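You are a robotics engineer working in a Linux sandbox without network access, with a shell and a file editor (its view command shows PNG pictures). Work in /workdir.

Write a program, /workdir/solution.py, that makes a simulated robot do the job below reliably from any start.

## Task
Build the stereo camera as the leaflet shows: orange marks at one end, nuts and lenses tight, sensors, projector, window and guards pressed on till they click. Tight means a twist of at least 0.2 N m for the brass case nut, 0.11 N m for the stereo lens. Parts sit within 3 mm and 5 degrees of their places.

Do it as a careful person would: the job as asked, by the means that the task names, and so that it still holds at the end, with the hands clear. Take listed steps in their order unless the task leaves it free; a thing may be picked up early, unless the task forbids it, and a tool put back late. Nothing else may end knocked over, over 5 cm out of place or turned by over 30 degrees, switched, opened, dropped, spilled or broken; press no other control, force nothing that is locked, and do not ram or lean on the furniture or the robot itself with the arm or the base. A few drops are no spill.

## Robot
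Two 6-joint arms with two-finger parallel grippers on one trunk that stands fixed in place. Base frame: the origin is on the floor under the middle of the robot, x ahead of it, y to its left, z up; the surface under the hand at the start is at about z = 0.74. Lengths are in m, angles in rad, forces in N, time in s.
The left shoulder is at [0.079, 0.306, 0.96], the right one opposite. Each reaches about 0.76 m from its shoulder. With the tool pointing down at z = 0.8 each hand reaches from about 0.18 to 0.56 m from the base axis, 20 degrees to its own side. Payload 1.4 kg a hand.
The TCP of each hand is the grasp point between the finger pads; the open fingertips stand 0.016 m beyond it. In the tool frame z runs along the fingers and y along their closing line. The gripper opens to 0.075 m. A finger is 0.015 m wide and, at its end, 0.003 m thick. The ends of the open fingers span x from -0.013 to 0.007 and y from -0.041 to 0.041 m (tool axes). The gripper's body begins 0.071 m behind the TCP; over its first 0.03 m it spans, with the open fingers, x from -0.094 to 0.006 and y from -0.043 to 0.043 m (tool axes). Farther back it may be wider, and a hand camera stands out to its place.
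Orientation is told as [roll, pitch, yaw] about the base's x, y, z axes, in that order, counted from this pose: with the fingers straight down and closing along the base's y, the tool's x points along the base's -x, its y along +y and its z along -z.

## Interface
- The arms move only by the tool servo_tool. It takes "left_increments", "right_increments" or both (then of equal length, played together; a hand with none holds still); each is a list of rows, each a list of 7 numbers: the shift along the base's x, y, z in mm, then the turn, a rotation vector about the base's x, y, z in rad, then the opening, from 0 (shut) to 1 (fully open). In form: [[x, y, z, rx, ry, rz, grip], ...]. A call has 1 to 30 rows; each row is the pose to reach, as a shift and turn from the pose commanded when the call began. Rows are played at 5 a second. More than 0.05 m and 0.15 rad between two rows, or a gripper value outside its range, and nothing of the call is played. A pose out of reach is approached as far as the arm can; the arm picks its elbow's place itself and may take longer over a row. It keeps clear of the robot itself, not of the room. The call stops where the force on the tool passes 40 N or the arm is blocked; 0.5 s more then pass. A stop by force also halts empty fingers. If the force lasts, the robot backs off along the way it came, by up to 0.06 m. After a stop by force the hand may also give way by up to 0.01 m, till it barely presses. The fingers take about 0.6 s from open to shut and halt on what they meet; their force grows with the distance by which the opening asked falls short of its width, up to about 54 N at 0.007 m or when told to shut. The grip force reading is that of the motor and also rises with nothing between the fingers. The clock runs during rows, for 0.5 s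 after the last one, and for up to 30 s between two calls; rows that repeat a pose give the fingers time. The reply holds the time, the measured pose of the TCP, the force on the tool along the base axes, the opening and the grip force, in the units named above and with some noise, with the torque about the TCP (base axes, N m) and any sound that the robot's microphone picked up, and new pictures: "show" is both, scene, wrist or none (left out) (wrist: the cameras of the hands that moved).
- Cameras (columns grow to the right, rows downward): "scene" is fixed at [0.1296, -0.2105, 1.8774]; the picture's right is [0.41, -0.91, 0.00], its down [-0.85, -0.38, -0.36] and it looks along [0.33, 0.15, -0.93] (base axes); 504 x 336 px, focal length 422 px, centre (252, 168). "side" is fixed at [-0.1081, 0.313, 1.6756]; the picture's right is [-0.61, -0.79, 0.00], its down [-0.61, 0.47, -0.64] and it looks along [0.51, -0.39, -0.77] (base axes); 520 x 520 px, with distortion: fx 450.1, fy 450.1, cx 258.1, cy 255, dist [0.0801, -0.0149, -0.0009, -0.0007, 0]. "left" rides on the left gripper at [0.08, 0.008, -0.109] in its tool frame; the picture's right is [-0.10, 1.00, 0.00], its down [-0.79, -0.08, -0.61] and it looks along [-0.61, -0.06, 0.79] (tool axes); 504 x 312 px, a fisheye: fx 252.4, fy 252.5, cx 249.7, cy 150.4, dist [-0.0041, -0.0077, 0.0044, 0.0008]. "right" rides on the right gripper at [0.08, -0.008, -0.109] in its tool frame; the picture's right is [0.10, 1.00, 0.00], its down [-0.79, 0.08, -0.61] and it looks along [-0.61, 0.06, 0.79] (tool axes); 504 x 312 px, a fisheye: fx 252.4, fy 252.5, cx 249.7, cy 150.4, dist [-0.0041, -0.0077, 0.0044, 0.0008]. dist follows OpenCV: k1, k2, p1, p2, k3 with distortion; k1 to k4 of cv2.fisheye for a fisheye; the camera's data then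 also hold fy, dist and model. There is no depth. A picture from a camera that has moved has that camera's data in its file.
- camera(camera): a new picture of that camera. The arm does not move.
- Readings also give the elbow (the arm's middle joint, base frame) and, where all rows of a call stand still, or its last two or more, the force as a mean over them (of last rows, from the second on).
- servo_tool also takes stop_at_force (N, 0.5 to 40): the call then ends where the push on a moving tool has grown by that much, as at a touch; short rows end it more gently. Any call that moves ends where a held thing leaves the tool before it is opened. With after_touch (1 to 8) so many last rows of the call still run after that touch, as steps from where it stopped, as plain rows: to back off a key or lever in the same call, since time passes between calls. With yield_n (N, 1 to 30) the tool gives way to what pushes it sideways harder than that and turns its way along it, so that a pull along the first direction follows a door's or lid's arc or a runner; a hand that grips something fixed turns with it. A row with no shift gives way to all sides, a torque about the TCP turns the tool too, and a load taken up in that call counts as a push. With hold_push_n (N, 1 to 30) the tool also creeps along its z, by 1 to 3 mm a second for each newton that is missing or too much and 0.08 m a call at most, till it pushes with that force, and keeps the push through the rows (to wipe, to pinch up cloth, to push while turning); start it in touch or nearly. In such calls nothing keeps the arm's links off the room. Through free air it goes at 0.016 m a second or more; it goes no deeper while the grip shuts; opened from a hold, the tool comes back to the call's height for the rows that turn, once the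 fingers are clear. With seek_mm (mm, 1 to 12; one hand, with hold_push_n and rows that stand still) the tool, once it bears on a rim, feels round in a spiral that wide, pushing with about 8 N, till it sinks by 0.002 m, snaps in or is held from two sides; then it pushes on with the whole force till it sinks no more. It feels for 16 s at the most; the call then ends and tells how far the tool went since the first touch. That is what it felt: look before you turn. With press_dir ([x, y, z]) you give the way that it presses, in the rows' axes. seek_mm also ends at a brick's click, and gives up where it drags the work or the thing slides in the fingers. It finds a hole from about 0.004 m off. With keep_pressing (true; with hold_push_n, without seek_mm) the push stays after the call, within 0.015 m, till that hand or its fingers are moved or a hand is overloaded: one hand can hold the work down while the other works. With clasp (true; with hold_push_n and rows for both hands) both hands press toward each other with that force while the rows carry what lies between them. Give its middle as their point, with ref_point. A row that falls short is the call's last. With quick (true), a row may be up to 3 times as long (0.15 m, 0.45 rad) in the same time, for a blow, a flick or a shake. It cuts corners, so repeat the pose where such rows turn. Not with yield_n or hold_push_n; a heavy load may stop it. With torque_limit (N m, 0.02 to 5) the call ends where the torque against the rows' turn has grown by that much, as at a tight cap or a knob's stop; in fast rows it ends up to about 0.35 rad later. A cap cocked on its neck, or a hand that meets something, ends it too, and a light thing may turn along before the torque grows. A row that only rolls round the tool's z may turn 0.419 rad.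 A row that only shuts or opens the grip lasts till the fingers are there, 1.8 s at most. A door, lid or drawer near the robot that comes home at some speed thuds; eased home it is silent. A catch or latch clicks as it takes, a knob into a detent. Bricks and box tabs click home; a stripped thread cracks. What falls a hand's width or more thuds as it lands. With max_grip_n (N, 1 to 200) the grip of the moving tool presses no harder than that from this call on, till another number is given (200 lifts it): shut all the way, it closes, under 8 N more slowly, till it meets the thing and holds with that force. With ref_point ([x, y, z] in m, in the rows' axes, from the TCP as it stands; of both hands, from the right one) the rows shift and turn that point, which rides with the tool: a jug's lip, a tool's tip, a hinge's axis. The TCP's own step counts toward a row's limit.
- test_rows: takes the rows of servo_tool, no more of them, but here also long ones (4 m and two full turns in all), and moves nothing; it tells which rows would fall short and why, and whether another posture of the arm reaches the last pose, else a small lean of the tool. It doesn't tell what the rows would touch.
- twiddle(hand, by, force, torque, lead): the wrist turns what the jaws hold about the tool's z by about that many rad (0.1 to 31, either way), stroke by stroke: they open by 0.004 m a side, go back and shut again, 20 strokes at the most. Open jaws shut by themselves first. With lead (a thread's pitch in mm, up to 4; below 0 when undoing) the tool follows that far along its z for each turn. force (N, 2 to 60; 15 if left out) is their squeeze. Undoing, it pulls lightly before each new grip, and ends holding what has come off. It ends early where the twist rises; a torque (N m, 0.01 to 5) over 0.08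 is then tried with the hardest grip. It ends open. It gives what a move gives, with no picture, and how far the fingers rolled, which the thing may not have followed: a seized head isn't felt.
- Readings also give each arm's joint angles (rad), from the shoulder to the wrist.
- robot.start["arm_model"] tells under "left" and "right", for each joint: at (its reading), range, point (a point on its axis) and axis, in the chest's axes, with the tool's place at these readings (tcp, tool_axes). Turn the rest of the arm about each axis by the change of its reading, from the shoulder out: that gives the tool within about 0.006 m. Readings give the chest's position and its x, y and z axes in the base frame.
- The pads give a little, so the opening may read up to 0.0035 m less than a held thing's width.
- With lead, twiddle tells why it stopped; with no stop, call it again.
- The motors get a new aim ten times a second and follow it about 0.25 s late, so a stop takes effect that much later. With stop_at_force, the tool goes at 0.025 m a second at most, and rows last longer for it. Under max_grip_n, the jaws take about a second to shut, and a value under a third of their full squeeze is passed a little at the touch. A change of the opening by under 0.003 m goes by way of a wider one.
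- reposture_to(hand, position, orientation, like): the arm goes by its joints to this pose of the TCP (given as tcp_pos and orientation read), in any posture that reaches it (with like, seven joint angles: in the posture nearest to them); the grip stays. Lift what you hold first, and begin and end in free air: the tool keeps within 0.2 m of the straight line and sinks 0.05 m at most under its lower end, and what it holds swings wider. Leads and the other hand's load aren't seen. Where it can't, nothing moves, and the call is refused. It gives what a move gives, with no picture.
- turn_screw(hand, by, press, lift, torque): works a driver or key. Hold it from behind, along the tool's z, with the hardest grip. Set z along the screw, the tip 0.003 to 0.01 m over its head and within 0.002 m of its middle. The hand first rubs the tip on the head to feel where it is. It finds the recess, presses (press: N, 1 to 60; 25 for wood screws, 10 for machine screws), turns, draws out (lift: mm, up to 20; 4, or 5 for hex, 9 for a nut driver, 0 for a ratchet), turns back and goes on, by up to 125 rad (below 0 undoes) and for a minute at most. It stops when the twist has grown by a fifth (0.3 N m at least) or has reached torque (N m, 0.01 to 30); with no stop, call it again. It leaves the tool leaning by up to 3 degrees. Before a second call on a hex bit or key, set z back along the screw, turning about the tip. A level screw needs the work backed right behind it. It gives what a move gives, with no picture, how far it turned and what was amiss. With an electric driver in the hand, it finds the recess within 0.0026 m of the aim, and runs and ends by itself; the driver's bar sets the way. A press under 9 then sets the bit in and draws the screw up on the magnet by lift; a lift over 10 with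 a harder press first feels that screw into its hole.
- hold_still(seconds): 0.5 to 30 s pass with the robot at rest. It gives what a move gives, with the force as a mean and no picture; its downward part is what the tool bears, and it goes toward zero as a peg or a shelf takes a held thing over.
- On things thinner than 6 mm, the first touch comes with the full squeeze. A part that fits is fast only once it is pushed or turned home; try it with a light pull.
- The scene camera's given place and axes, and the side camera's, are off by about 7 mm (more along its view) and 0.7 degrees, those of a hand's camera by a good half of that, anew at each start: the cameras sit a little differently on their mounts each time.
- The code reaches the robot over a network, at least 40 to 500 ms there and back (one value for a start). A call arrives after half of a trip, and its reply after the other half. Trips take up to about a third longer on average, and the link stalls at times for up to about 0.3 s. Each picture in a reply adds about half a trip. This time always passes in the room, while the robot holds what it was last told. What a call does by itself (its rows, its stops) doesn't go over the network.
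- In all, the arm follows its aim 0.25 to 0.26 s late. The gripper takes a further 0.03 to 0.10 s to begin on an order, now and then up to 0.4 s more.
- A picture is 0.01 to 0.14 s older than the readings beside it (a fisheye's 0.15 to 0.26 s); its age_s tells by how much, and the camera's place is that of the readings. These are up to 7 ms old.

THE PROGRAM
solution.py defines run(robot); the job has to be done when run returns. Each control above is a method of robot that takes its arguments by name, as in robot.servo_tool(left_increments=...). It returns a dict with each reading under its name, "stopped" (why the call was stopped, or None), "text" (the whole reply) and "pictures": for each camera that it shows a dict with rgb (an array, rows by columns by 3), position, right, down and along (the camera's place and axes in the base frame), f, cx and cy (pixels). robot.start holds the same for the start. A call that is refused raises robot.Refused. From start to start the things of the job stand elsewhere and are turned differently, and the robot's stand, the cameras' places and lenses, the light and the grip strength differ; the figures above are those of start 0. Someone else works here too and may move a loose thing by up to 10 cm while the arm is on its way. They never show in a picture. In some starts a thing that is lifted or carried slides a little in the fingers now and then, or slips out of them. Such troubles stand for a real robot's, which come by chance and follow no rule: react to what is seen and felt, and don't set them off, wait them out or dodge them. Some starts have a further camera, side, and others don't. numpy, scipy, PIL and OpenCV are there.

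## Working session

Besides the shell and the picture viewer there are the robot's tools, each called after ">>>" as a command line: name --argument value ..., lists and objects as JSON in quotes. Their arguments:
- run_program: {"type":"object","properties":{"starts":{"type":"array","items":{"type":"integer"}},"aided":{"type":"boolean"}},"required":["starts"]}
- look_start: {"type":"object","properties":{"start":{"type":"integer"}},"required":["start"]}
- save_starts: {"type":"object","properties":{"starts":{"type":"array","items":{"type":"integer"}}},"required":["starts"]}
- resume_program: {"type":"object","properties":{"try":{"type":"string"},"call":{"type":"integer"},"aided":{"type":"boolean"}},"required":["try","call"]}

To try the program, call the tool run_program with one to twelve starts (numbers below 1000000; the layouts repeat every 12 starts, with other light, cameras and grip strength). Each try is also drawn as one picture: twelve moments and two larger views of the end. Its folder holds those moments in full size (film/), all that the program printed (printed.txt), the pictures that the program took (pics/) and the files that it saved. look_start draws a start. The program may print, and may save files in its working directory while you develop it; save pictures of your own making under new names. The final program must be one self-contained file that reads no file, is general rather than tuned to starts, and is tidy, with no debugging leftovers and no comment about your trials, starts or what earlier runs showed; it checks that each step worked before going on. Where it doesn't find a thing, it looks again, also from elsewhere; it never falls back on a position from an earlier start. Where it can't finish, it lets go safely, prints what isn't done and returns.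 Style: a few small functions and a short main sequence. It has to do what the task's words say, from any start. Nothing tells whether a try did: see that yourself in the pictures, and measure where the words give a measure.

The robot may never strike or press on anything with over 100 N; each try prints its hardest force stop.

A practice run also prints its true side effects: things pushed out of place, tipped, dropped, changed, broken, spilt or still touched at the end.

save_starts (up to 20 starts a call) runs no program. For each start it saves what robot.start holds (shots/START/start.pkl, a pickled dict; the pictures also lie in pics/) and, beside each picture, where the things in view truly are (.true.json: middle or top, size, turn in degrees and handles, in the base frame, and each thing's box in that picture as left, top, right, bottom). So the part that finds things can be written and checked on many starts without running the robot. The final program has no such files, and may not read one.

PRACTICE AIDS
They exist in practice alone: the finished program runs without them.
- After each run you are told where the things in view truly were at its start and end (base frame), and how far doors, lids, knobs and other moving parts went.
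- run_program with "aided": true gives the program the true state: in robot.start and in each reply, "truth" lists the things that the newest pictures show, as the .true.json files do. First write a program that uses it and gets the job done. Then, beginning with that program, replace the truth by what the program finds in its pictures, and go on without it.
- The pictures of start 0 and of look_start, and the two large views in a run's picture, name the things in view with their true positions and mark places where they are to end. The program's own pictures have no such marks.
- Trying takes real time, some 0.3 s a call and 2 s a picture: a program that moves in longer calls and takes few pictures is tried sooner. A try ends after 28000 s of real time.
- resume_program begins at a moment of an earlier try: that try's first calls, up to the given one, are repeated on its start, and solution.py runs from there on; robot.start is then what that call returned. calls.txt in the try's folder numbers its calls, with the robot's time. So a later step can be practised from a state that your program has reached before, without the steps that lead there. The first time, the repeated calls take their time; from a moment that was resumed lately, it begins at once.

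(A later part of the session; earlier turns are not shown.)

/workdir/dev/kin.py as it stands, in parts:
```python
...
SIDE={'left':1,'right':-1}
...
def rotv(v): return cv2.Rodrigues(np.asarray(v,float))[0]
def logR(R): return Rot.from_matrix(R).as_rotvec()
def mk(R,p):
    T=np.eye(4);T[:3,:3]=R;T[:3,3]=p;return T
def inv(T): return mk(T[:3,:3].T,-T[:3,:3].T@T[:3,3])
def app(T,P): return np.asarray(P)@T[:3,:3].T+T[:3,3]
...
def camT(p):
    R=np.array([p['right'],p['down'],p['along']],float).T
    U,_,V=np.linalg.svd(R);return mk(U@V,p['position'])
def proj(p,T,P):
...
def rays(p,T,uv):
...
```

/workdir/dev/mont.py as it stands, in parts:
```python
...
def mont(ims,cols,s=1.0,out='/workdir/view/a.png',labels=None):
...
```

View /workdir/view/a.png

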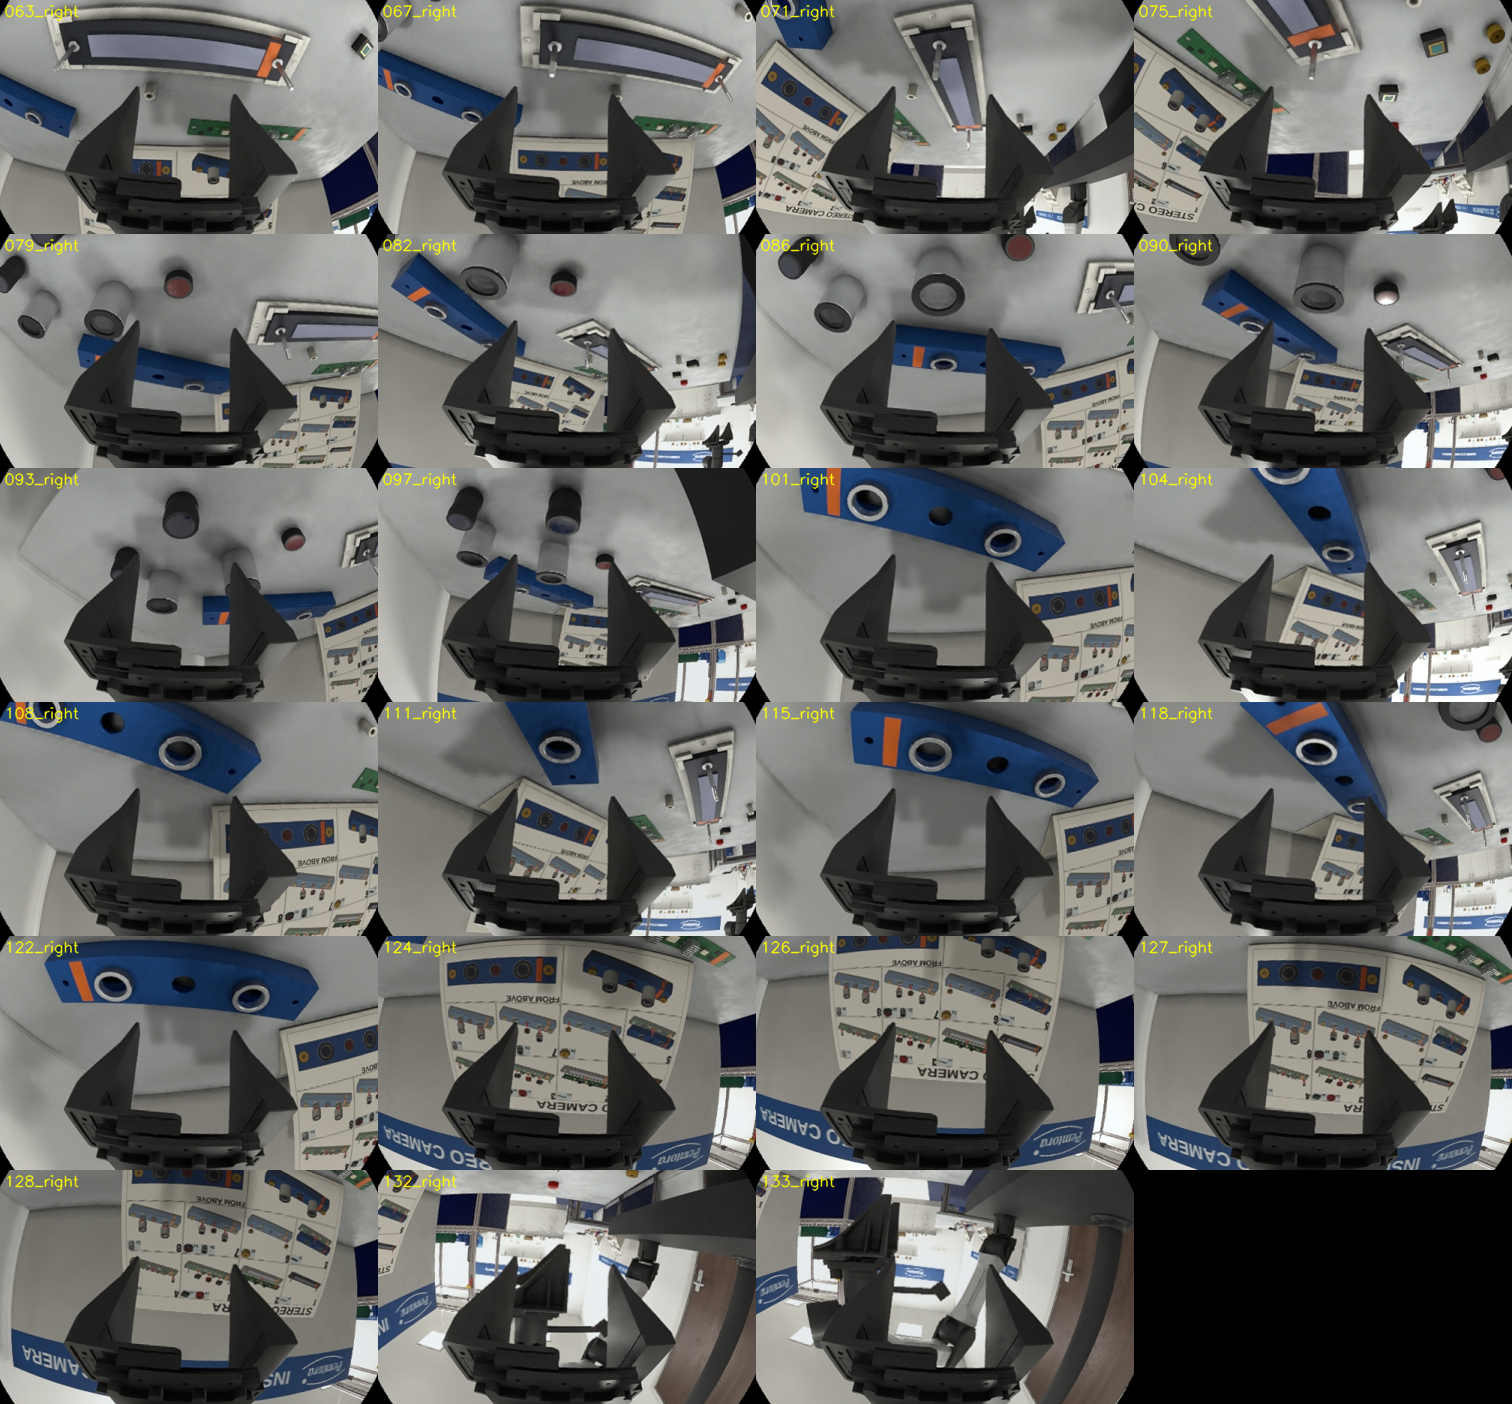

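```bash
cd /workdir; python3 - <<'EOF'
import cv2,sys,numpy as np
sys.path.insert(0,'dev');from mont import mont
def c(n,x,y,w,h,s,rot=True):
    im=cv2.imread(f'runs/007_start26/pics/{n}.png')[y:y+h,x:x+w]
    im=cv2.resize(im,None,fx=s,fy=s,interpolation=cv2.INTER_CUBIC)
    return im[::-1,::-1].copy() if rot else im
a=c('126_right',80,0,340,200,4); b=c('133_right',50,20,260,200,4)
mont([a,b],1)
mont([c('006_left',210,15,100,100,4),c('018_left',205,20,100,100,4),c('022_left',200,10,100,100,4),c('030_left',215,0,100,100,4),c('079_right',190,20,100,100,4),c('090_right',200,10,100,100,4),c('097_right',195,5,100,100,4),c('108_right',190,20,100,100,4),c('038_left',190,0,100,100,4),c('038_left',300,0,130,100,3),c('050_left',30,10,133,133,3),c('054_left',210,0,100,100,4)],4,out='view/b.png')
EOF
```

```text
(no output)
```

View /workdir/view/a.png

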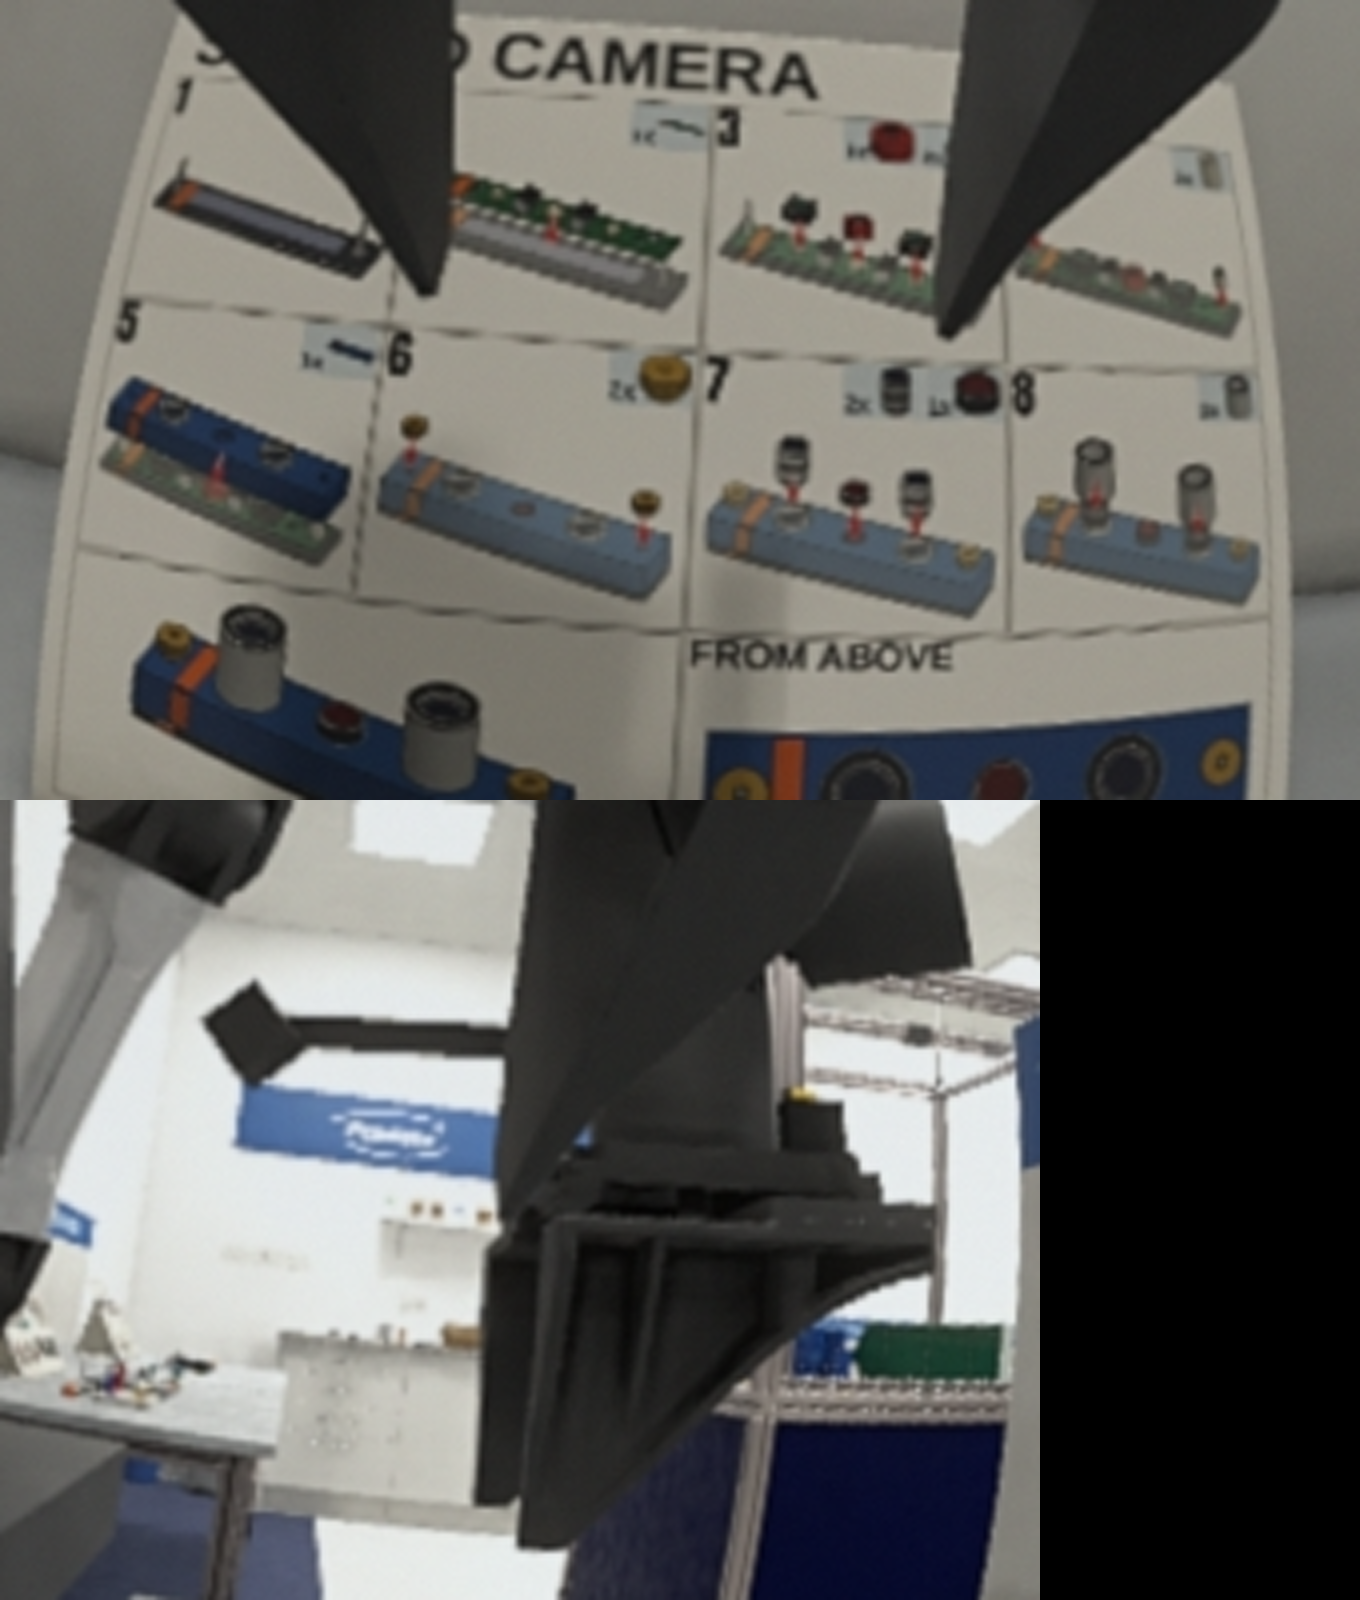

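View /workdir/view/b.png

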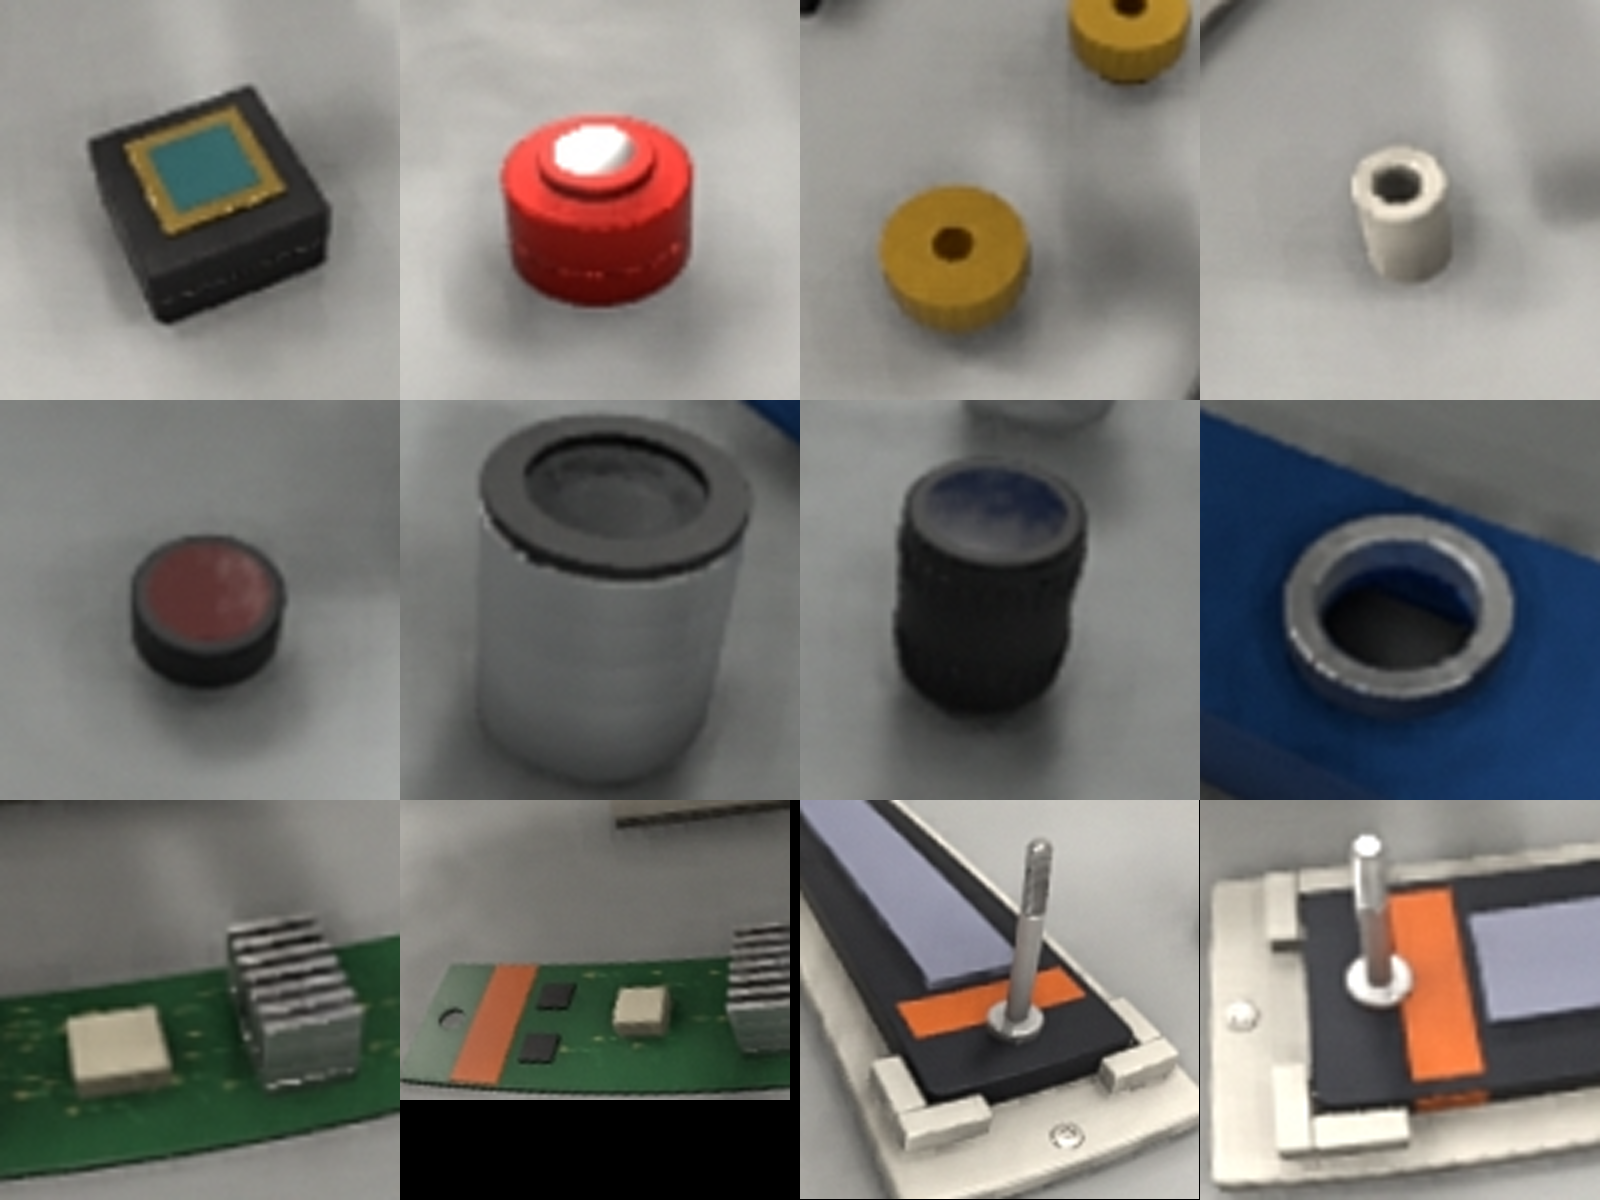

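```bash
cd /workdir; python3 - <<'EOF'
import sys;sys.path.insert(0,'dev')
from kin import *; import pickle; from mont import mont
def rect(run,name,cx,cy,z,w,h,s):
    import json
    p=json.load(open(f'runs/{run}/pics/{name}.json')); im=cv2.imread(f'runs/{run}/pics/{name}.png')
    xs=np.arange(-w,w,1/s);ys=np.arange(-h,h,1/s)
    A,B=np.meshgrid(xs,ys);P=np.stack([cx-B/1000,cy-A/1000,np.full(A.shape,z)],-1).reshape(-1,3)
    u=proj(p,camT(p),P).reshape(*A.shape,2).astype(np.float32)
    o=cv2.remap(im,u[...,0],u[...,1],cv2.INTER_CUBIC)
    for x in range(-w//10*10,w,10): cv2.line(o,(int((x+w)*s),0),(int((x+w)*s),12 if x%50 else 30),(0,0,255))
    for y in range(-h//10*10,h,10): cv2.line(o,(0,int((y+h)*s)),(12 if y%50 else 30,int((y+h)*s)),(0,0,255))
    return o
mont([rect('007_start26','063_right',.425,-.12,.754,170,55,4.5),rect('007_start26','038_left',.579,.036,.742,170,45,4.5)],1)
EOF
```

```text
(no output)
```

View /workdir/view/a.png

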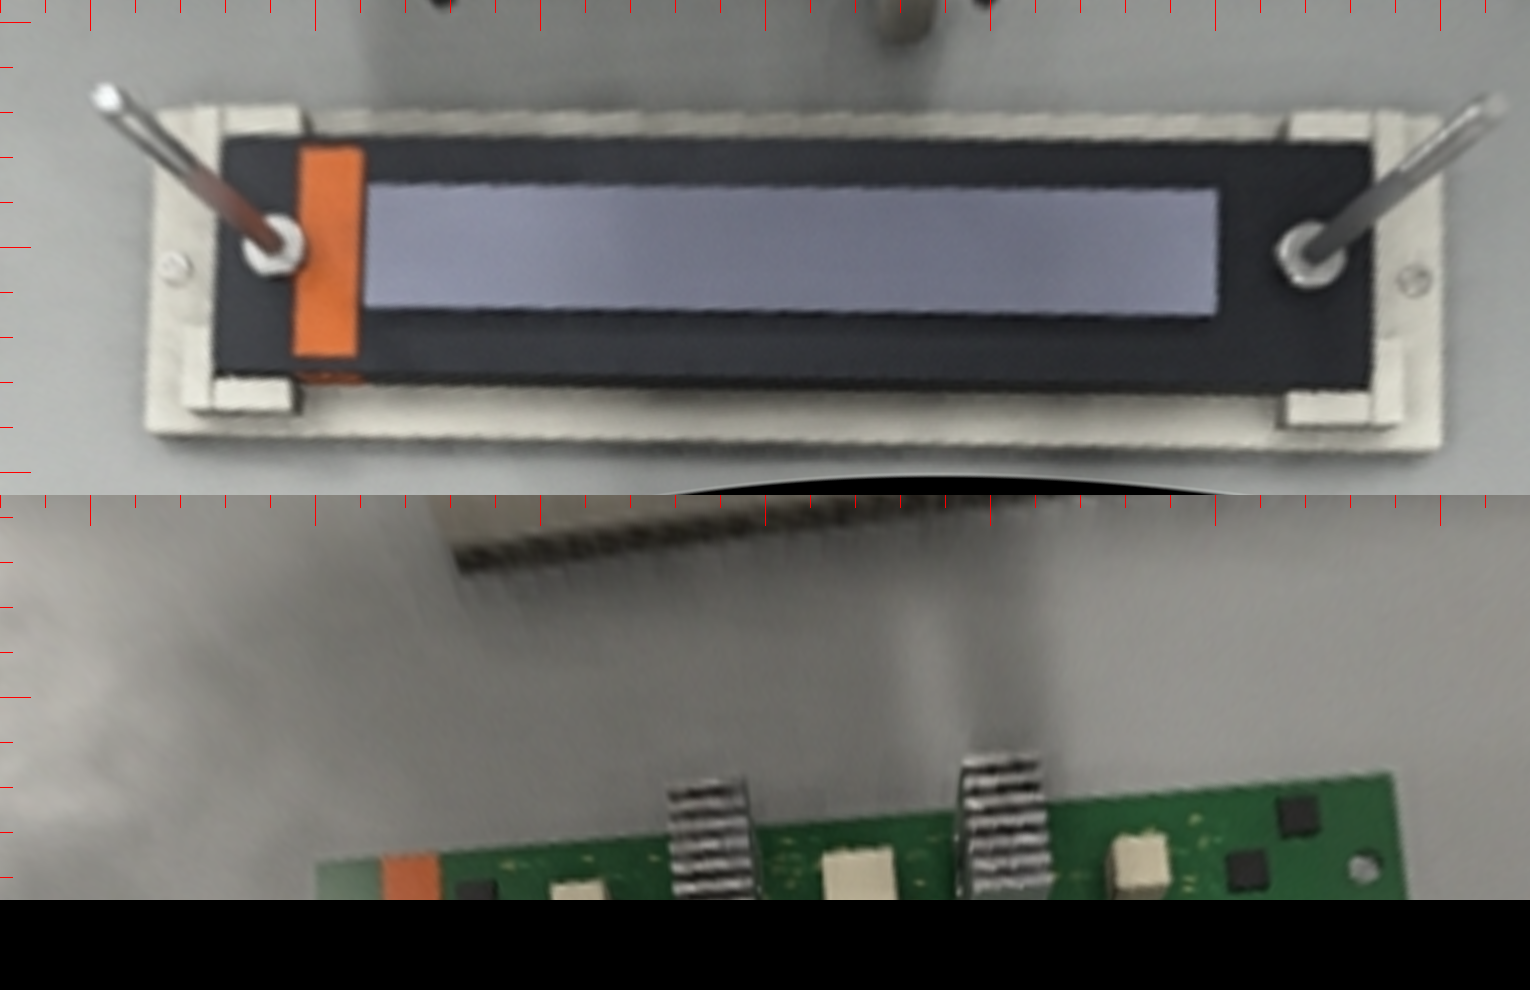

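```bash
cd /workdir; cat > dev/fit.py <<'EOF'
from kin import *
from scipy.ndimage import map_coordinates
TABLE=(165,165,165)
class Model:
    """Upright boxes and cylinders: (round, x, y, half x, half y, z0, z1, colour, use) in mm."""
    def __init__(s,shapes,like=None):
        s.shapes=shapes
        s.round=np.array([a[0] for a in shapes],bool)
        g=np.array([a[1:7] for a in shapes],float)/1000
        s.mid=g[:,:2];s.half=g[:,2:4];s.z=g[:,4:6]
        s.colour=np.array([a[7] for a in shapes],float);s.use=[a[8] for a in shapes]
        s.like=like or s
    def edges(s,c,step=.002):
        X=[];D=[];own=[]
        for i,(m,h,(z0,z1)) in enumerate(zip(s.mid,s.half,s.z)):
            use=s.use[i]
            if not use: continue
            h0=s.like.half[i];hz=s.like.z[i,1]-s.like.z[i,0]
            if s.round[i]:
                n=max(16,int(2*np.pi*h0[0]/step*1.5));a=np.arange(n)*2*np.pi/n
                u=np.c_[np.cos(a),np.sin(a)];ring=m+u*h[0];t=np.c_[-u[:,1],u[:,0]]
                v=c[:2]-m;b=math.acos(min(1,h[0]/(np.linalg.norm(v)+1e-9)));a=math.atan2(v[1],v[0])+np.array([b,-b])
                posts=m+h[0]*np.c_[np.cos(a),np.sin(a)]
            else:
                ring=[];t=[]
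                for k in (0,1):
                    n=int(np.clip(2*h0[k]/step,3,60));f=((np.arange(n)+.5)/n*2-1)*(1-min(.3,.0007/h0[k]))
                    for sg in (-1,1):
                        p=np.zeros((n,2));p[:,k]=f*h[k];p[:,1-k]=sg*h[1-k];ring.append(m+p);t.append(np.tile(np.eye(2)[k],(n,1)))
                ring=np.vstack(ring);t=np.vstack(t);posts=m+h*np.array([[1,1],[1,-1],[-1,1],[-1,-1]])
            for key,z in (('t',z1),('b',z0)):
                if key in use: X.append(np.c_[ring,np.full(len(ring),z)]);D.append(np.c_[t,np.zeros(len(t))]);own+=[i]*len(t)
            if 's' in use:
                n=max(2,int(hz/step*1.5));zs=z0+(z1-z0)*(np.arange(n)+.5)/n
                X.append(np.c_[np.repeat(posts,n,0),np.tile(zs,len(posts))]);D.append(np.tile([0,0,1.],(n*len(posts),1)));own+=[i]*(n*len(posts))
        return np.vstack(X),np.vstack(D),np.array(own)
    def cast(s,c,d):
        """depth and face (2*shape + is side) of the first hit"""
        d=np.where(np.abs(d)<1e-9,1e-9,d)
        za=(s.z[:,0]-c[2])/d[:,2:];zb=(s.z[:,1]-c[2])/d[:,2:];zin=np.minimum(za,zb);zout=np.maximum(za,zb)
        o=s.mid-c[:2]
        xa=o[:,0]/d[:,:1];xh=s.half[:,0]/np.abs(d[:,:1]);ya=o[:,1]/d[:,1:2];yh=s.half[:,1]/np.abs(d[:,1:2])
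        tin=np.maximum(xa-xh,ya-yh);tout=np.minimum(xa+xh,ya+yh)
        A=(d[:,:2]**2).sum(1)[:,None];B=d[:,:2]@o.T;disc=B*B-A*((o*o).sum(1)-s.half[:,0]**2);rt=np.sqrt(np.maximum(disc,0))
        tin=np.where(s.round,np.where(disc>0,(B-rt)/A,9),tin);tout=np.where(s.round,(B+rt)/A,tout)
        t=np.maximum(tin,zin);t=np.where((t<=np.minimum(tout,zout))&(t>0),t,9)
        k=t.argmin(1);i=np.arange(len(d));t=t[i,k]
        return t,np.where(t<9,2*k+(tin>zin)[i,k],-1)
    def paint(s,face):
        return np.where(face[:,None]<0,TABLE,s.colour[face//2]*np.where(face%2,.7,1)[:,None])
def box(x,y,hx,hy,z0,z1,col,use='tbs'): return (False,x,y,hx,hy,z0,z1,col,use)
def cyl(x,y,r,z0,z1,col,use='tbs'): return (True,x,y,r,r,z0,z1,col,use)
def moved(shapes,x=0,z=0): return [(a[0],a[1]+x,*a[2:5],a[5]+z,a[6]+z,*a[7:]) for a in shapes]
I4=np.eye(4)
def visible(p,M,T,mask=None,others=(),clear=1.6):
    """T: object in camera frame"""
    Ti=inv(T);c=Ti[:3,3];X,D,own=M.edges(c)
    u=proj(p,Ti,X);t=proj(p,Ti,X+D*1e-4)-u;t/=np.linalg.norm(t,axis=1)[:,None]+1e-12;n=np.c_[-t[:,1],t[:,0]]
    H,W=p['rgb'].shape[:2];ok=(u[:,0]>3)&(u[:,0]<W-4)&(u[:,1]>3)&(u[:,1]<H-4)
    if mask is not None: ok[ok]=~mask[u[ok,1].round().astype(int),u[ok,0].round().astype(int)]
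    idx=np.flatnonzero(ok);X,u,n,own=X[idx],u[idx],n[idx],own[idx]
    if not len(idx): return idx,X,u,n,np.zeros((0,3))
    offs=np.array([-.15,.15,-clear,clear]);d=rays(p,Ti,(u[None]+offs[:,None,None]*n[None]).reshape(-1,2));d/=np.linalg.norm(d,axis=1)[:,None]
    dep,face=M.cast(c,d);dep=dep.reshape(4,-1);face=face.reshape(4,-1);dist=np.linalg.norm(X-c,axis=1)
    ok=(face[0]!=face[1])&(dep[:2].min(0)>dist-.002)&((face[0]//2==own)|(face[1]//2==own))
    ca,cb,fa,fb=[M.paint(f) for f in face];step=cb-ca;size=np.linalg.norm(step,axis=1)
    ok&=(size>30)&(np.linalg.norm(fa-ca,axis=1)<.35*size)&(np.linalg.norm(fb-cb,axis=1)<.35*size)
    for M2,T2 in others:
        B=inv(T2)@T;dep2=M2.cast(app(B,c),d@B[:3,:3].T)[0].reshape(4,-1);ok&=dep2.min(0)>dist
    return idx[ok],X[ok],u[ok],n[ok],step[ok]/size[ok,None]
def sample(img,uv):
    m=uv.reshape(-1,uv.shape[-2],2).astype(np.float32)
    return cv2.remap(img,m[...,0],m[...,1],cv2.INTER_CUBIC,borderMode=cv2.BORDER_REPLICATE).reshape(*uv.shape[:-1],3)
def prep(p):
    if 'img' not in p: p['img']=cv2.GaussianBlur(p['rgb'].astype(np.float32),(0,0),.6)
    return p['img']
def measure(p,u,n,g,reach):
    ks=np.arange(-reach-1,reach+1.01,.5);prof=(sample(prep(p),u[:,None]+ks[None,:,None]*n[:,None])*g[:,None]).sum(2)
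    gr=(prof[:,2:]-prof[:,:-2]);ks=ks[1:-1]
    peak=(gr[:,1:-1]>=gr[:,:-2])&(gr[:,1:-1]>gr[:,2:])&(gr[:,1:-1]>4)
    sc=np.where(peak,np.sqrt(np.maximum(gr[:,1:-1],0))*np.exp(-.5*(ks[1:-1]/reach)**2*2),0)
    k=sc.argmax(1)+1;i=np.arange(len(u));a,b,c=gr[i,k-1],gr[i,k],gr[i,k+1]
    off=ks[k]+.25*(a-c)/np.minimum(a-2*b+c,-1e-6)
    return off,np.where(sc.max(1)>0,b,0)
def twist(x): return mk(rotv(x[3:]),x[:3])
def untwist(T): return np.r_[T[:3,3],logR(T[:3,:3])]
def coarse(p,u,n,g,reach,turns=(0,)):
    img=cv2.GaussianBlur(prep(p),(0,0),1.0);gx=cv2.Sobel(img,-1,1,0,scale=1/8);gy=cv2.Sobel(img,-1,0,1,scale=1/8)
    k=np.linspace(0,len(u)-1,min(len(u),250)).astype(int);c=u.mean(0);H,W=img.shape[:2]
    r=np.arange(-reach,reach+.1,2);S=np.stack(np.meshgrid(r,r),-1).reshape(-1,2);best=(-1,None)
    for a in turns:
        R=rotv([0,0,a])[:2,:2];v=(u-c)@R.T+c;w=(v[k][None]+S[:,None]).round().astype(int);x=w[...,0].clip(0,W-1);y=w[...,1].clip(0,H-1)
        ax=(gx[y,x]*g[k]).sum(2);ay=(gy[y,x]*g[k]).sum(2);m=n[k]@R.T
        e=np.maximum(ax*m[:,0]+ay*m[:,1]-np.abs(ax*m[:,1]-ay*m[:,0]),0);sc=(e/(e+6)).mean(1)
        j=sc.argmax()
        if sc[j]>best[0]: best=(sc[j],v+S[j])
    return best
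def jacob(p,T,X):
    u=proj(p,inv(T),X);return u,np.stack([(proj(p,inv(T@twist(e*1e-5)),X)-u)/1e-5 for e in np.eye(6)],-1)
def fit(p,M,T0,info,mask=None,others=(),search=0,turns=(0,),T=None,reaches=(4,3,2,1.5,1.5)):
    T=T0.copy() if T is None else T.copy()
    def solve(T,J,r,w):
        Hs=(J.T*w)@J+info;return T@twist(np.linalg.solve(Hs,(J.T*w)@r-info@untwist(inv(T0)@T))),Hs
    if search:
        _,X,u,n,g=visible(p,M,T,mask,others)
        if len(u)<12: return None
        v=coarse(p,u,n,g,search,turns)[1]
        for _ in range(2):
            u,J=jacob(p,T,X);T,_=solve(T,J.reshape(-1,6),(v-u).ravel(),np.full(2*len(u),2/len(u)))
    for reach in reaches:
        idx,X,u,n,g=visible(p,M,T,mask,others)
        if len(u)<12: return None
        off,st=measure(p,u,n,g,reach);v=u+off[:,None]*n
        for _ in range(3):
            u,J=jacob(p,T,X);J=(J*n[:,:,None]).sum(1);r=((v-u)*n).sum(1)
            w=st/(st+10)/(1+(r/(reach*.3))**2)**(1 if reach>2 else 2)
            T,Hs=solve(T,J,r,w*2)
    good=(st>0)&(np.abs(r)<.8)
    return dict(T=T,H=Hs,score=good.mean(),n=good.sum(),rms=np.sqrt(np.mean(r[good]**2)) if good.any() else 9,u=u,v=v,good=good,idx=idx,nrm=n,w=w,g=g,st=st)
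def prior(T,pos,rot): return np.diag(1/np.r_[np.broadcast_to(pos,3),np.broadcast_to(rot,3)]**2)
def draw(p,fs,s=2,crop=None):
    im=cv2.resize(p['rgb'][...,::-1].copy(),None,fx=s,fy=s,interpolation=cv2.INTER_CUBIC)
    for f in fs:
        if f is None: continue
        for u,g in zip(f['u'],f['good']): cv2.circle(im,tuple(((u+.5)*s*16-8).round().astype(int)),12,(0,255,0) if g else (0,0,255),-1,cv2.LINE_AA,4)
    if crop is not None:
        c=(np.vstack([f['u'] for f in fs if f]).mean(0)*s).astype(int) if any(fs) else np.array([250*s,120*s]);w=crop*s//2
        im=np.pad(im,((w,w),(w,w),(0,0)))[c[1]:c[1]+2*w,c[0]:c[0]+2*w]
    return im
EOF
cat > dev/models.py <<'EOF'
from fit import *
BEIGE=(215,212,200);BLACK=(45,45,50);LILAC=(135,135,165);ORANGE=(225,110,50);STEEL=(190,190,190)
def plate(d):
    s=[box(0,0,d['fx'],d['fy'],0,6,BEIGE,'t'),box(0,0,132,28,6,d['pz'],BLACK),box(0,0,d['lx'],d['ly'],d['pz'],d['lz'],LILAC,'t'),
       box(d['ox'],0,d['ohx'],d['ohy'],d['pz'],d['pz']+.2,ORANGE,'t')]
    for e in (-1,1):
        s+=[cyl(e*d['sx'],0,d['cr'],d['pz'],d['cz'],STEEL,'t'),cyl(e*d['sx'],0,d['sr'],d['cz'],60,(130,130,130),'s')]
        for f in (-1,1): s+=[box(e*d['ax'],f*d['ay'],d['ahx'],d['ahy'],6,d['az'],BEIGE,'t'),box(e*d['bx'],f*d['by'],d['bhx'],d['bhy'],6,d['az'],BEIGE,'t')]
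    return s
DP=dict(fx=152,fy=40,pz=12,lx=96,ly=14,lz=15,ox=-104,ohx=7,ohy=24,sx=117,cr=7,cz=15,sr=3,ax=123,ay=32,ahx=9.5,ahy=3.5,az=12,bx=136,by=27,bhx=3.5,bhy=9)
def gripmask(p):
    g=cv2.GaussianBlur(p['rgb'].max(2),(0,0),1);m=np.zeros(g.shape,np.uint8)
    return m
EOF
cat > dev/t2.py <<'EOF'
import sys;sys.path.insert(0,'dev')
from models import *; import pickle; from mont import mont
np.set_printoptions(precision=2,suppress=True,linewidth=160)
L=pickle.load(open('runs/005_start2/log.pkl','rb'))
V=[(h,e[2]) for e in L[1:] if 'left_tcp_pos' in e[2] for h in SIDE if h in e[2].get('pictures',{})]
masks={}
for h in SIDE:
    st=np.array([o['pictures'][h]['rgb'].max(2) for k,o in V if k==h]);m=(np.percentile(st,80,axis=0)<95).astype(np.uint8)
    masks[h]=cv2.dilate(m,np.ones((7,7)))>0
M=Model(plate(DP));W=mk(rotv([0,0,-np.pi/2]),[.425,-.12,.74]);ims=[];out=[]
import time;t0=time.time()
for h,o in V:
    p=o['pictures'][h];T0=inv(camT(p))@W
    f=fit(p,M,T0,prior(T0,.01,.05),masks[h],search=24,turns=(-.06,-.03,0,.03,.06))
    ims.append(draw(p,[f],1))
    if f: print(h,f['score'].round(2),f['n'],f['rms'].round(2),untwist(inv(T0)@f['T'])*[1e3,1e3,1e3,57,57,57]);out.append((h,o,f))
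print(time.time()-t0)
pickle.dump((out,masks),open('dev/cal2.pkl','wb'))
mont(ims[:6]+ims[40:46],3)
EOF
python3 dev/t2.py | awk 'NR%3==0'
```

```text
left 0.77 466 0.28 [-1.79  1.39 -0.55 -2.93  1.6   2.45]
left 0.79 488 0.34 [-4.56 -2.54  0.98 -3.32  1.98  2.65]
left 0.74 468 0.32 [-4.11  4.52 -2.46 -2.78  1.34  2.67]
left 0.78 563 0.37 [-8.44  0.88 -1.97 -3.11  1.82  3.27]
left 0.94 408 0.32 [-8.22 -7.48 -5.56 -3.35  2.36  2.27]
left 0.81 437 0.31 [-5.64 -1.31 -2.58 -3.59  1.37  2.65]
left 0.77 393 0.35 [-12.13  -3.38  -0.63  -4.13   3.12   3.6 ]
left 0.8 531 0.36 [-10.23  -0.92  -1.38  -4.05   2.63   3.76]
left 0.93 404 0.32 [-5.26 -6.13 -4.14 -3.5   2.36  2.31]
left 0.8 522 0.33 [-9.82  3.06 -2.31 -4.6   2.03  3.77]
left 0.7 312 0.36 [-4.58 -1.13 -6.31 -1.49  0.85  2.14]
left 0.71 315 0.34 [-5.21 -0.79 -6.8  -1.8   0.79  2.18]
right 0.8 534 0.34 [ 8.13 -1.01 -0.52 -2.58 -1.86 -2.12]
right 0.78 213 0.31 [ 8.96 -1.7   5.98 -2.06 -1.22 -0.67]
right 0.81 270 0.31 [ 6.05 -0.68 -0.61 -3.16 -2.   -2.  ]
right 0.84 385 0.29 [ 8.1  -5.59  7.27 -5.2  -1.75 -1.92]
right 0.75 347 0.27 [ 7.04 -2.63  4.05 -4.65 -1.59 -2.33]
right 0.81 483 0.3 [ 5.89 -0.37 -0.72 -2.   -2.27 -1.78]
right 0.84 233 0.26 [ 3.95 -2.19  1.62 -1.45 -0.79 -1.24]
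right 0.83 469 0.31 [ 6.23 -1.24  1.19 -0.78 -2.45 -1.8 ]
right 0.85 370 0.29 [ 6.8  -2.97  3.35 -2.23 -1.36 -1.53]
right 0.78 510 0.35 [ 9.6  -0.74  0.58 -1.22 -2.21 -2.02]
right 0.74 264 0.29 [ 8.25 -1.52  5.31 -1.84 -1.17 -1.27]
right 0.79 308 0.3 [ 8.9  -0.71  6.52 -1.89 -1.05 -1.32]
5.757806777954102
```

View /workdir/view/a.png

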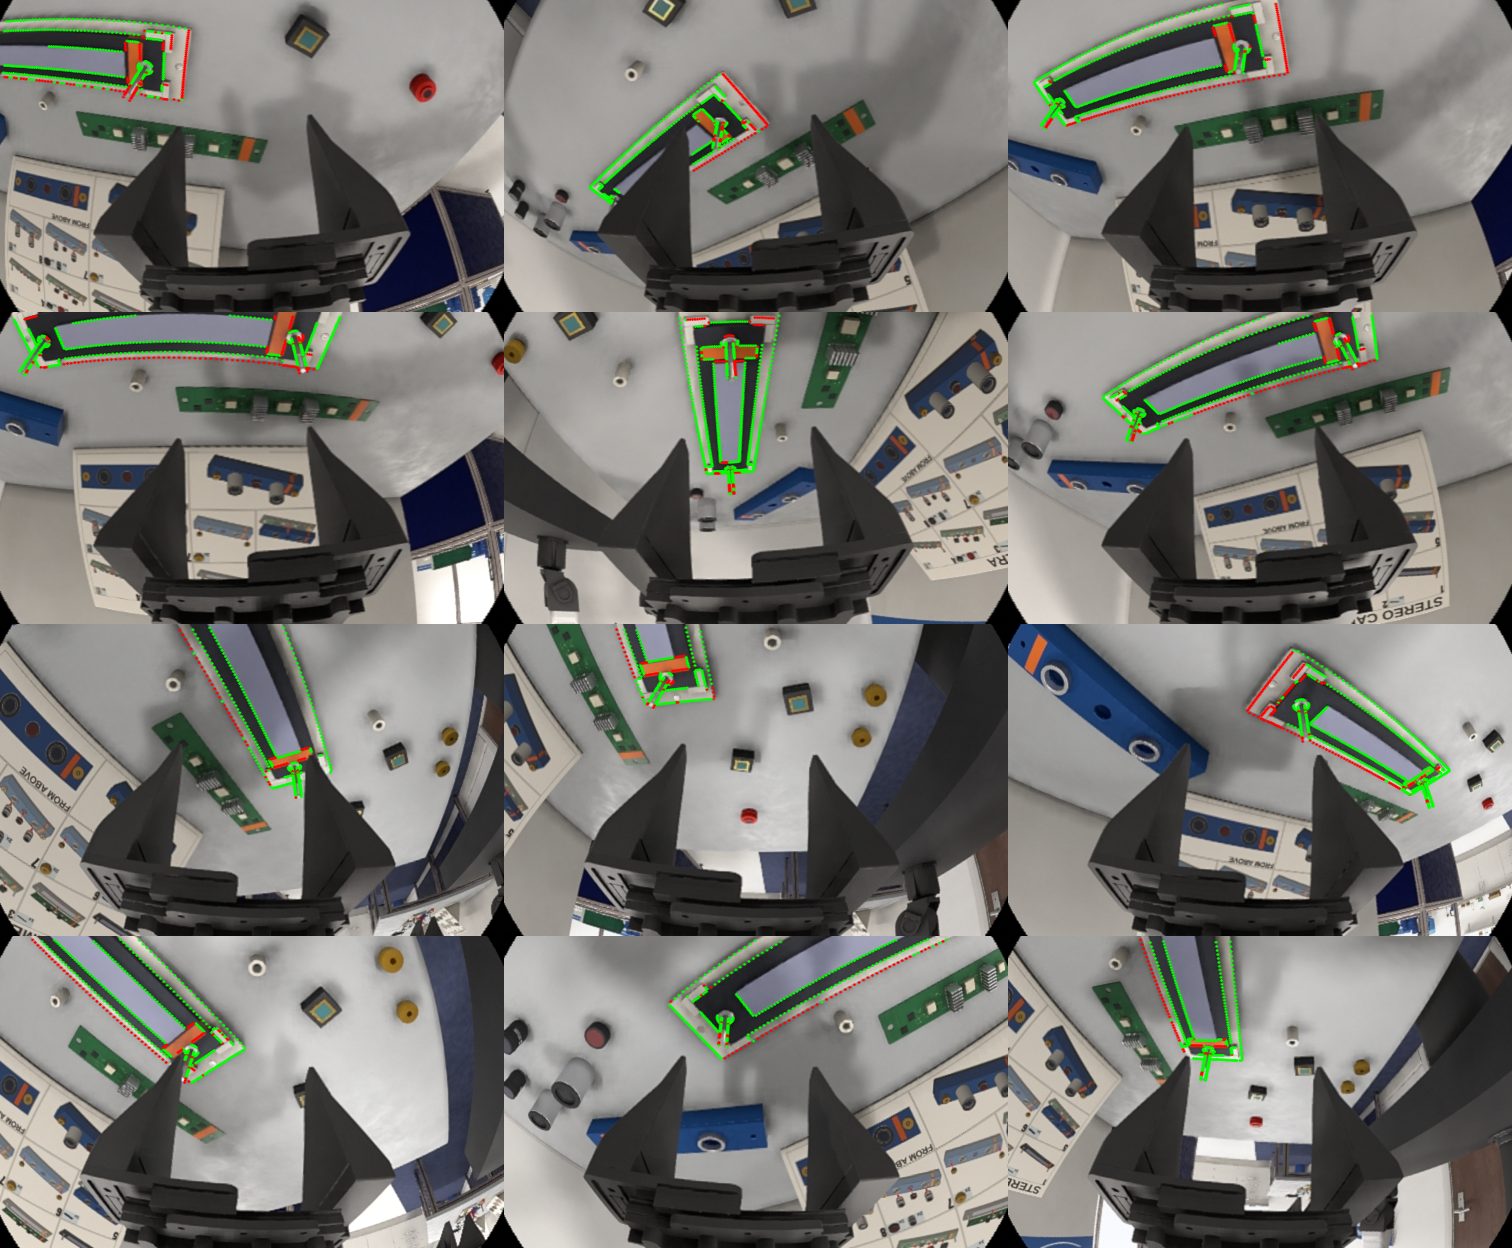

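```bash
cd /workdir; cat > dev/ba.py <<'EOF'
from fit import *
def refine(fn,d,free,views,iters=6,sig=3.0,verbose=True,bias=True):
    """views: dicts p,T,T0,info,mask,others"""
    d=dict(d);d0=dict(d);b=0.0;base=Model(fn(d0))
    for it in range(iters):
        M=Model(fn(d),base);Ms=[Model(fn({**d,k:d[k]+.01}),base) for k in free];K=len(free)+1
        S=np.diag([1/sig**2]*(K-1)+[1 if bias else 1e9]);g=-S@np.r_[[d[k]-d0[k] for k in free],b];keep=[];tot=[]
        for v in views:
            p,T=v['p'],v['T'];idx,X,u,n,gg=visible(p,M,T,v.get('mask'),v.get('others',()))
            if len(idx)<12: keep.append(None);continue
            reach=3 if it<2 else 2 if it<4 else 1.5
            off,st=measure(p,u,n,gg,reach);c=inv(T)[:3,3]
            _,J=jacob(p,T,X);J=(J*n[:,:,None]).sum(1);sg=np.sign(gg.sum(1))*np.minimum(1,np.abs(gg.sum(1)))
            Jd=np.stack([((proj(p,inv(T),m.edges(c)[0][idx])-u)*n).sum(1)/.01 for m in Ms]+[sg],1)
            r=off-b*sg;w=2*st/(st+10)/(1+(r/(reach*.3))**2)**2
            A=(J.T*w)@J+v['info'];B=(J.T*w)@Jd;a=(J.T*w)@r-v['info']@untwist(inv(v['T0'])@T);Ai=np.linalg.inv(A)
            S+=(Jd.T*w)@Jd-B.T@Ai@B;g+=(Jd.T*w)@r-B.T@Ai@a;keep.append((Ai,B,a));tot.append(r[st>0])
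        x=np.linalg.solve(S,g)
        for k,e in zip(free,x): d[k]+=e
        b+=x[-1]
        for v,kp in zip(views,keep):
            if kp: v['T']=v['T']@twist(kp[0]@(kp[2]-kp[1]@x))
        tot=np.concatenate(tot)
    sd=np.sqrt(np.diag(np.linalg.inv(S)))
    if verbose: print('inl %.2f mad %.3f bias %.2f'%((np.abs(tot)<.8).mean(),np.median(np.abs(tot)),b),' '.join(f'{k}={d[k]:.2f}({s:.2f})' for k,s in zip(free,sd)))
    return d
EOF
cat > dev/t3.py <<'EOF'
import sys;sys.path.insert(0,'dev')
from models import *; from ba import *; import pickle; from mont import mont
np.set_printoptions(precision=2,suppress=True,linewidth=160)
out,masks=pickle.load(open('dev/cal2.pkl','rb'))
for hh in ['left','right',None]:
    views=[dict(p=o['pictures'][h],T=f['T'],T0=f['T'],info=prior(0,.01,.05),mask=masks[h]) for h,o,f in out if h==hh or hh is None]
    d=refine(plate,DP,list(DP),views,10)
M=Model(plate(d));res=[];ims=[]
for (h,o,f),v in zip(out,views):
    f=fit(v['p'],M,v['T'],v['info'],v['mask']);res.append((h,o,f));ims.append(draw(v['p'],[f],3)[:600])
pickle.dump((res,masks),open('dev/cal3.pkl','wb'))
mont([ims[2],ims[44]],1)
EOF
python3 dev/t3.py
```

```text
inl 0.97 mad 0.135 bias -0.33 fx=153.87(0.08) fy=39.33(0.05) pz=14.60(0.06) lx=95.07(0.08) ly=13.77(0.04) lz=17.49(0.06) ox=-105.35(0.06) ohx=6.84(0.04) ohy=23.84(0.06) sx=116.37(0.06) cr=6.65(0.05) cz=17.09(0.12) sr=3.09(0.02) ax=123.36(0.11) ay=32.29(0.05) ahx=8.39(0.11) ahy=3.22(0.04) az=12.35(0.07) bx=136.72(0.07) by=26.05(0.07) bhx=3.34(0.05) bhy=9.42(0.07)
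inl 0.98 mad 0.128 bias -0.21 fx=153.39(0.08) fy=39.55(0.05) pz=14.35(0.06) lx=94.84(0.07) ly=13.88(0.04) lz=17.33(0.07) ox=-105.29(0.05) ohx=6.82(0.04) ohy=23.93(0.06) sx=116.26(0.05) cr=6.65(0.05) cz=17.23(0.10) sr=3.00(0.02) ax=123.54(0.83) ay=32.35(0.04) ahx=8.98(0.83) ahy=3.37(0.04) az=12.19(0.07) bx=136.41(0.11) by=26.11(0.08) bhx=3.33(0.08) bhy=9.55(0.08)
inl 0.97 mad 0.138 bias -0.29 fx=153.56(0.06) fy=39.41(0.03) pz=14.51(0.04) lx=94.88(0.05) ly=13.80(0.03) lz=17.43(0.04) ox=-105.24(0.04) ohx=6.83(0.03) ohy=23.86(0.04) sx=116.26(0.04) cr=6.65(0.04) cz=17.12(0.08) sr=3.04(0.02) ax=123.40(0.66) ay=32.31(0.03) ahx=8.68(0.66) ahy=3.27(0.03) az=12.28(0.05) bx=136.57(0.06) by=26.07(0.05) bhx=3.37(0.04) bhy=9.47(0.05)
```

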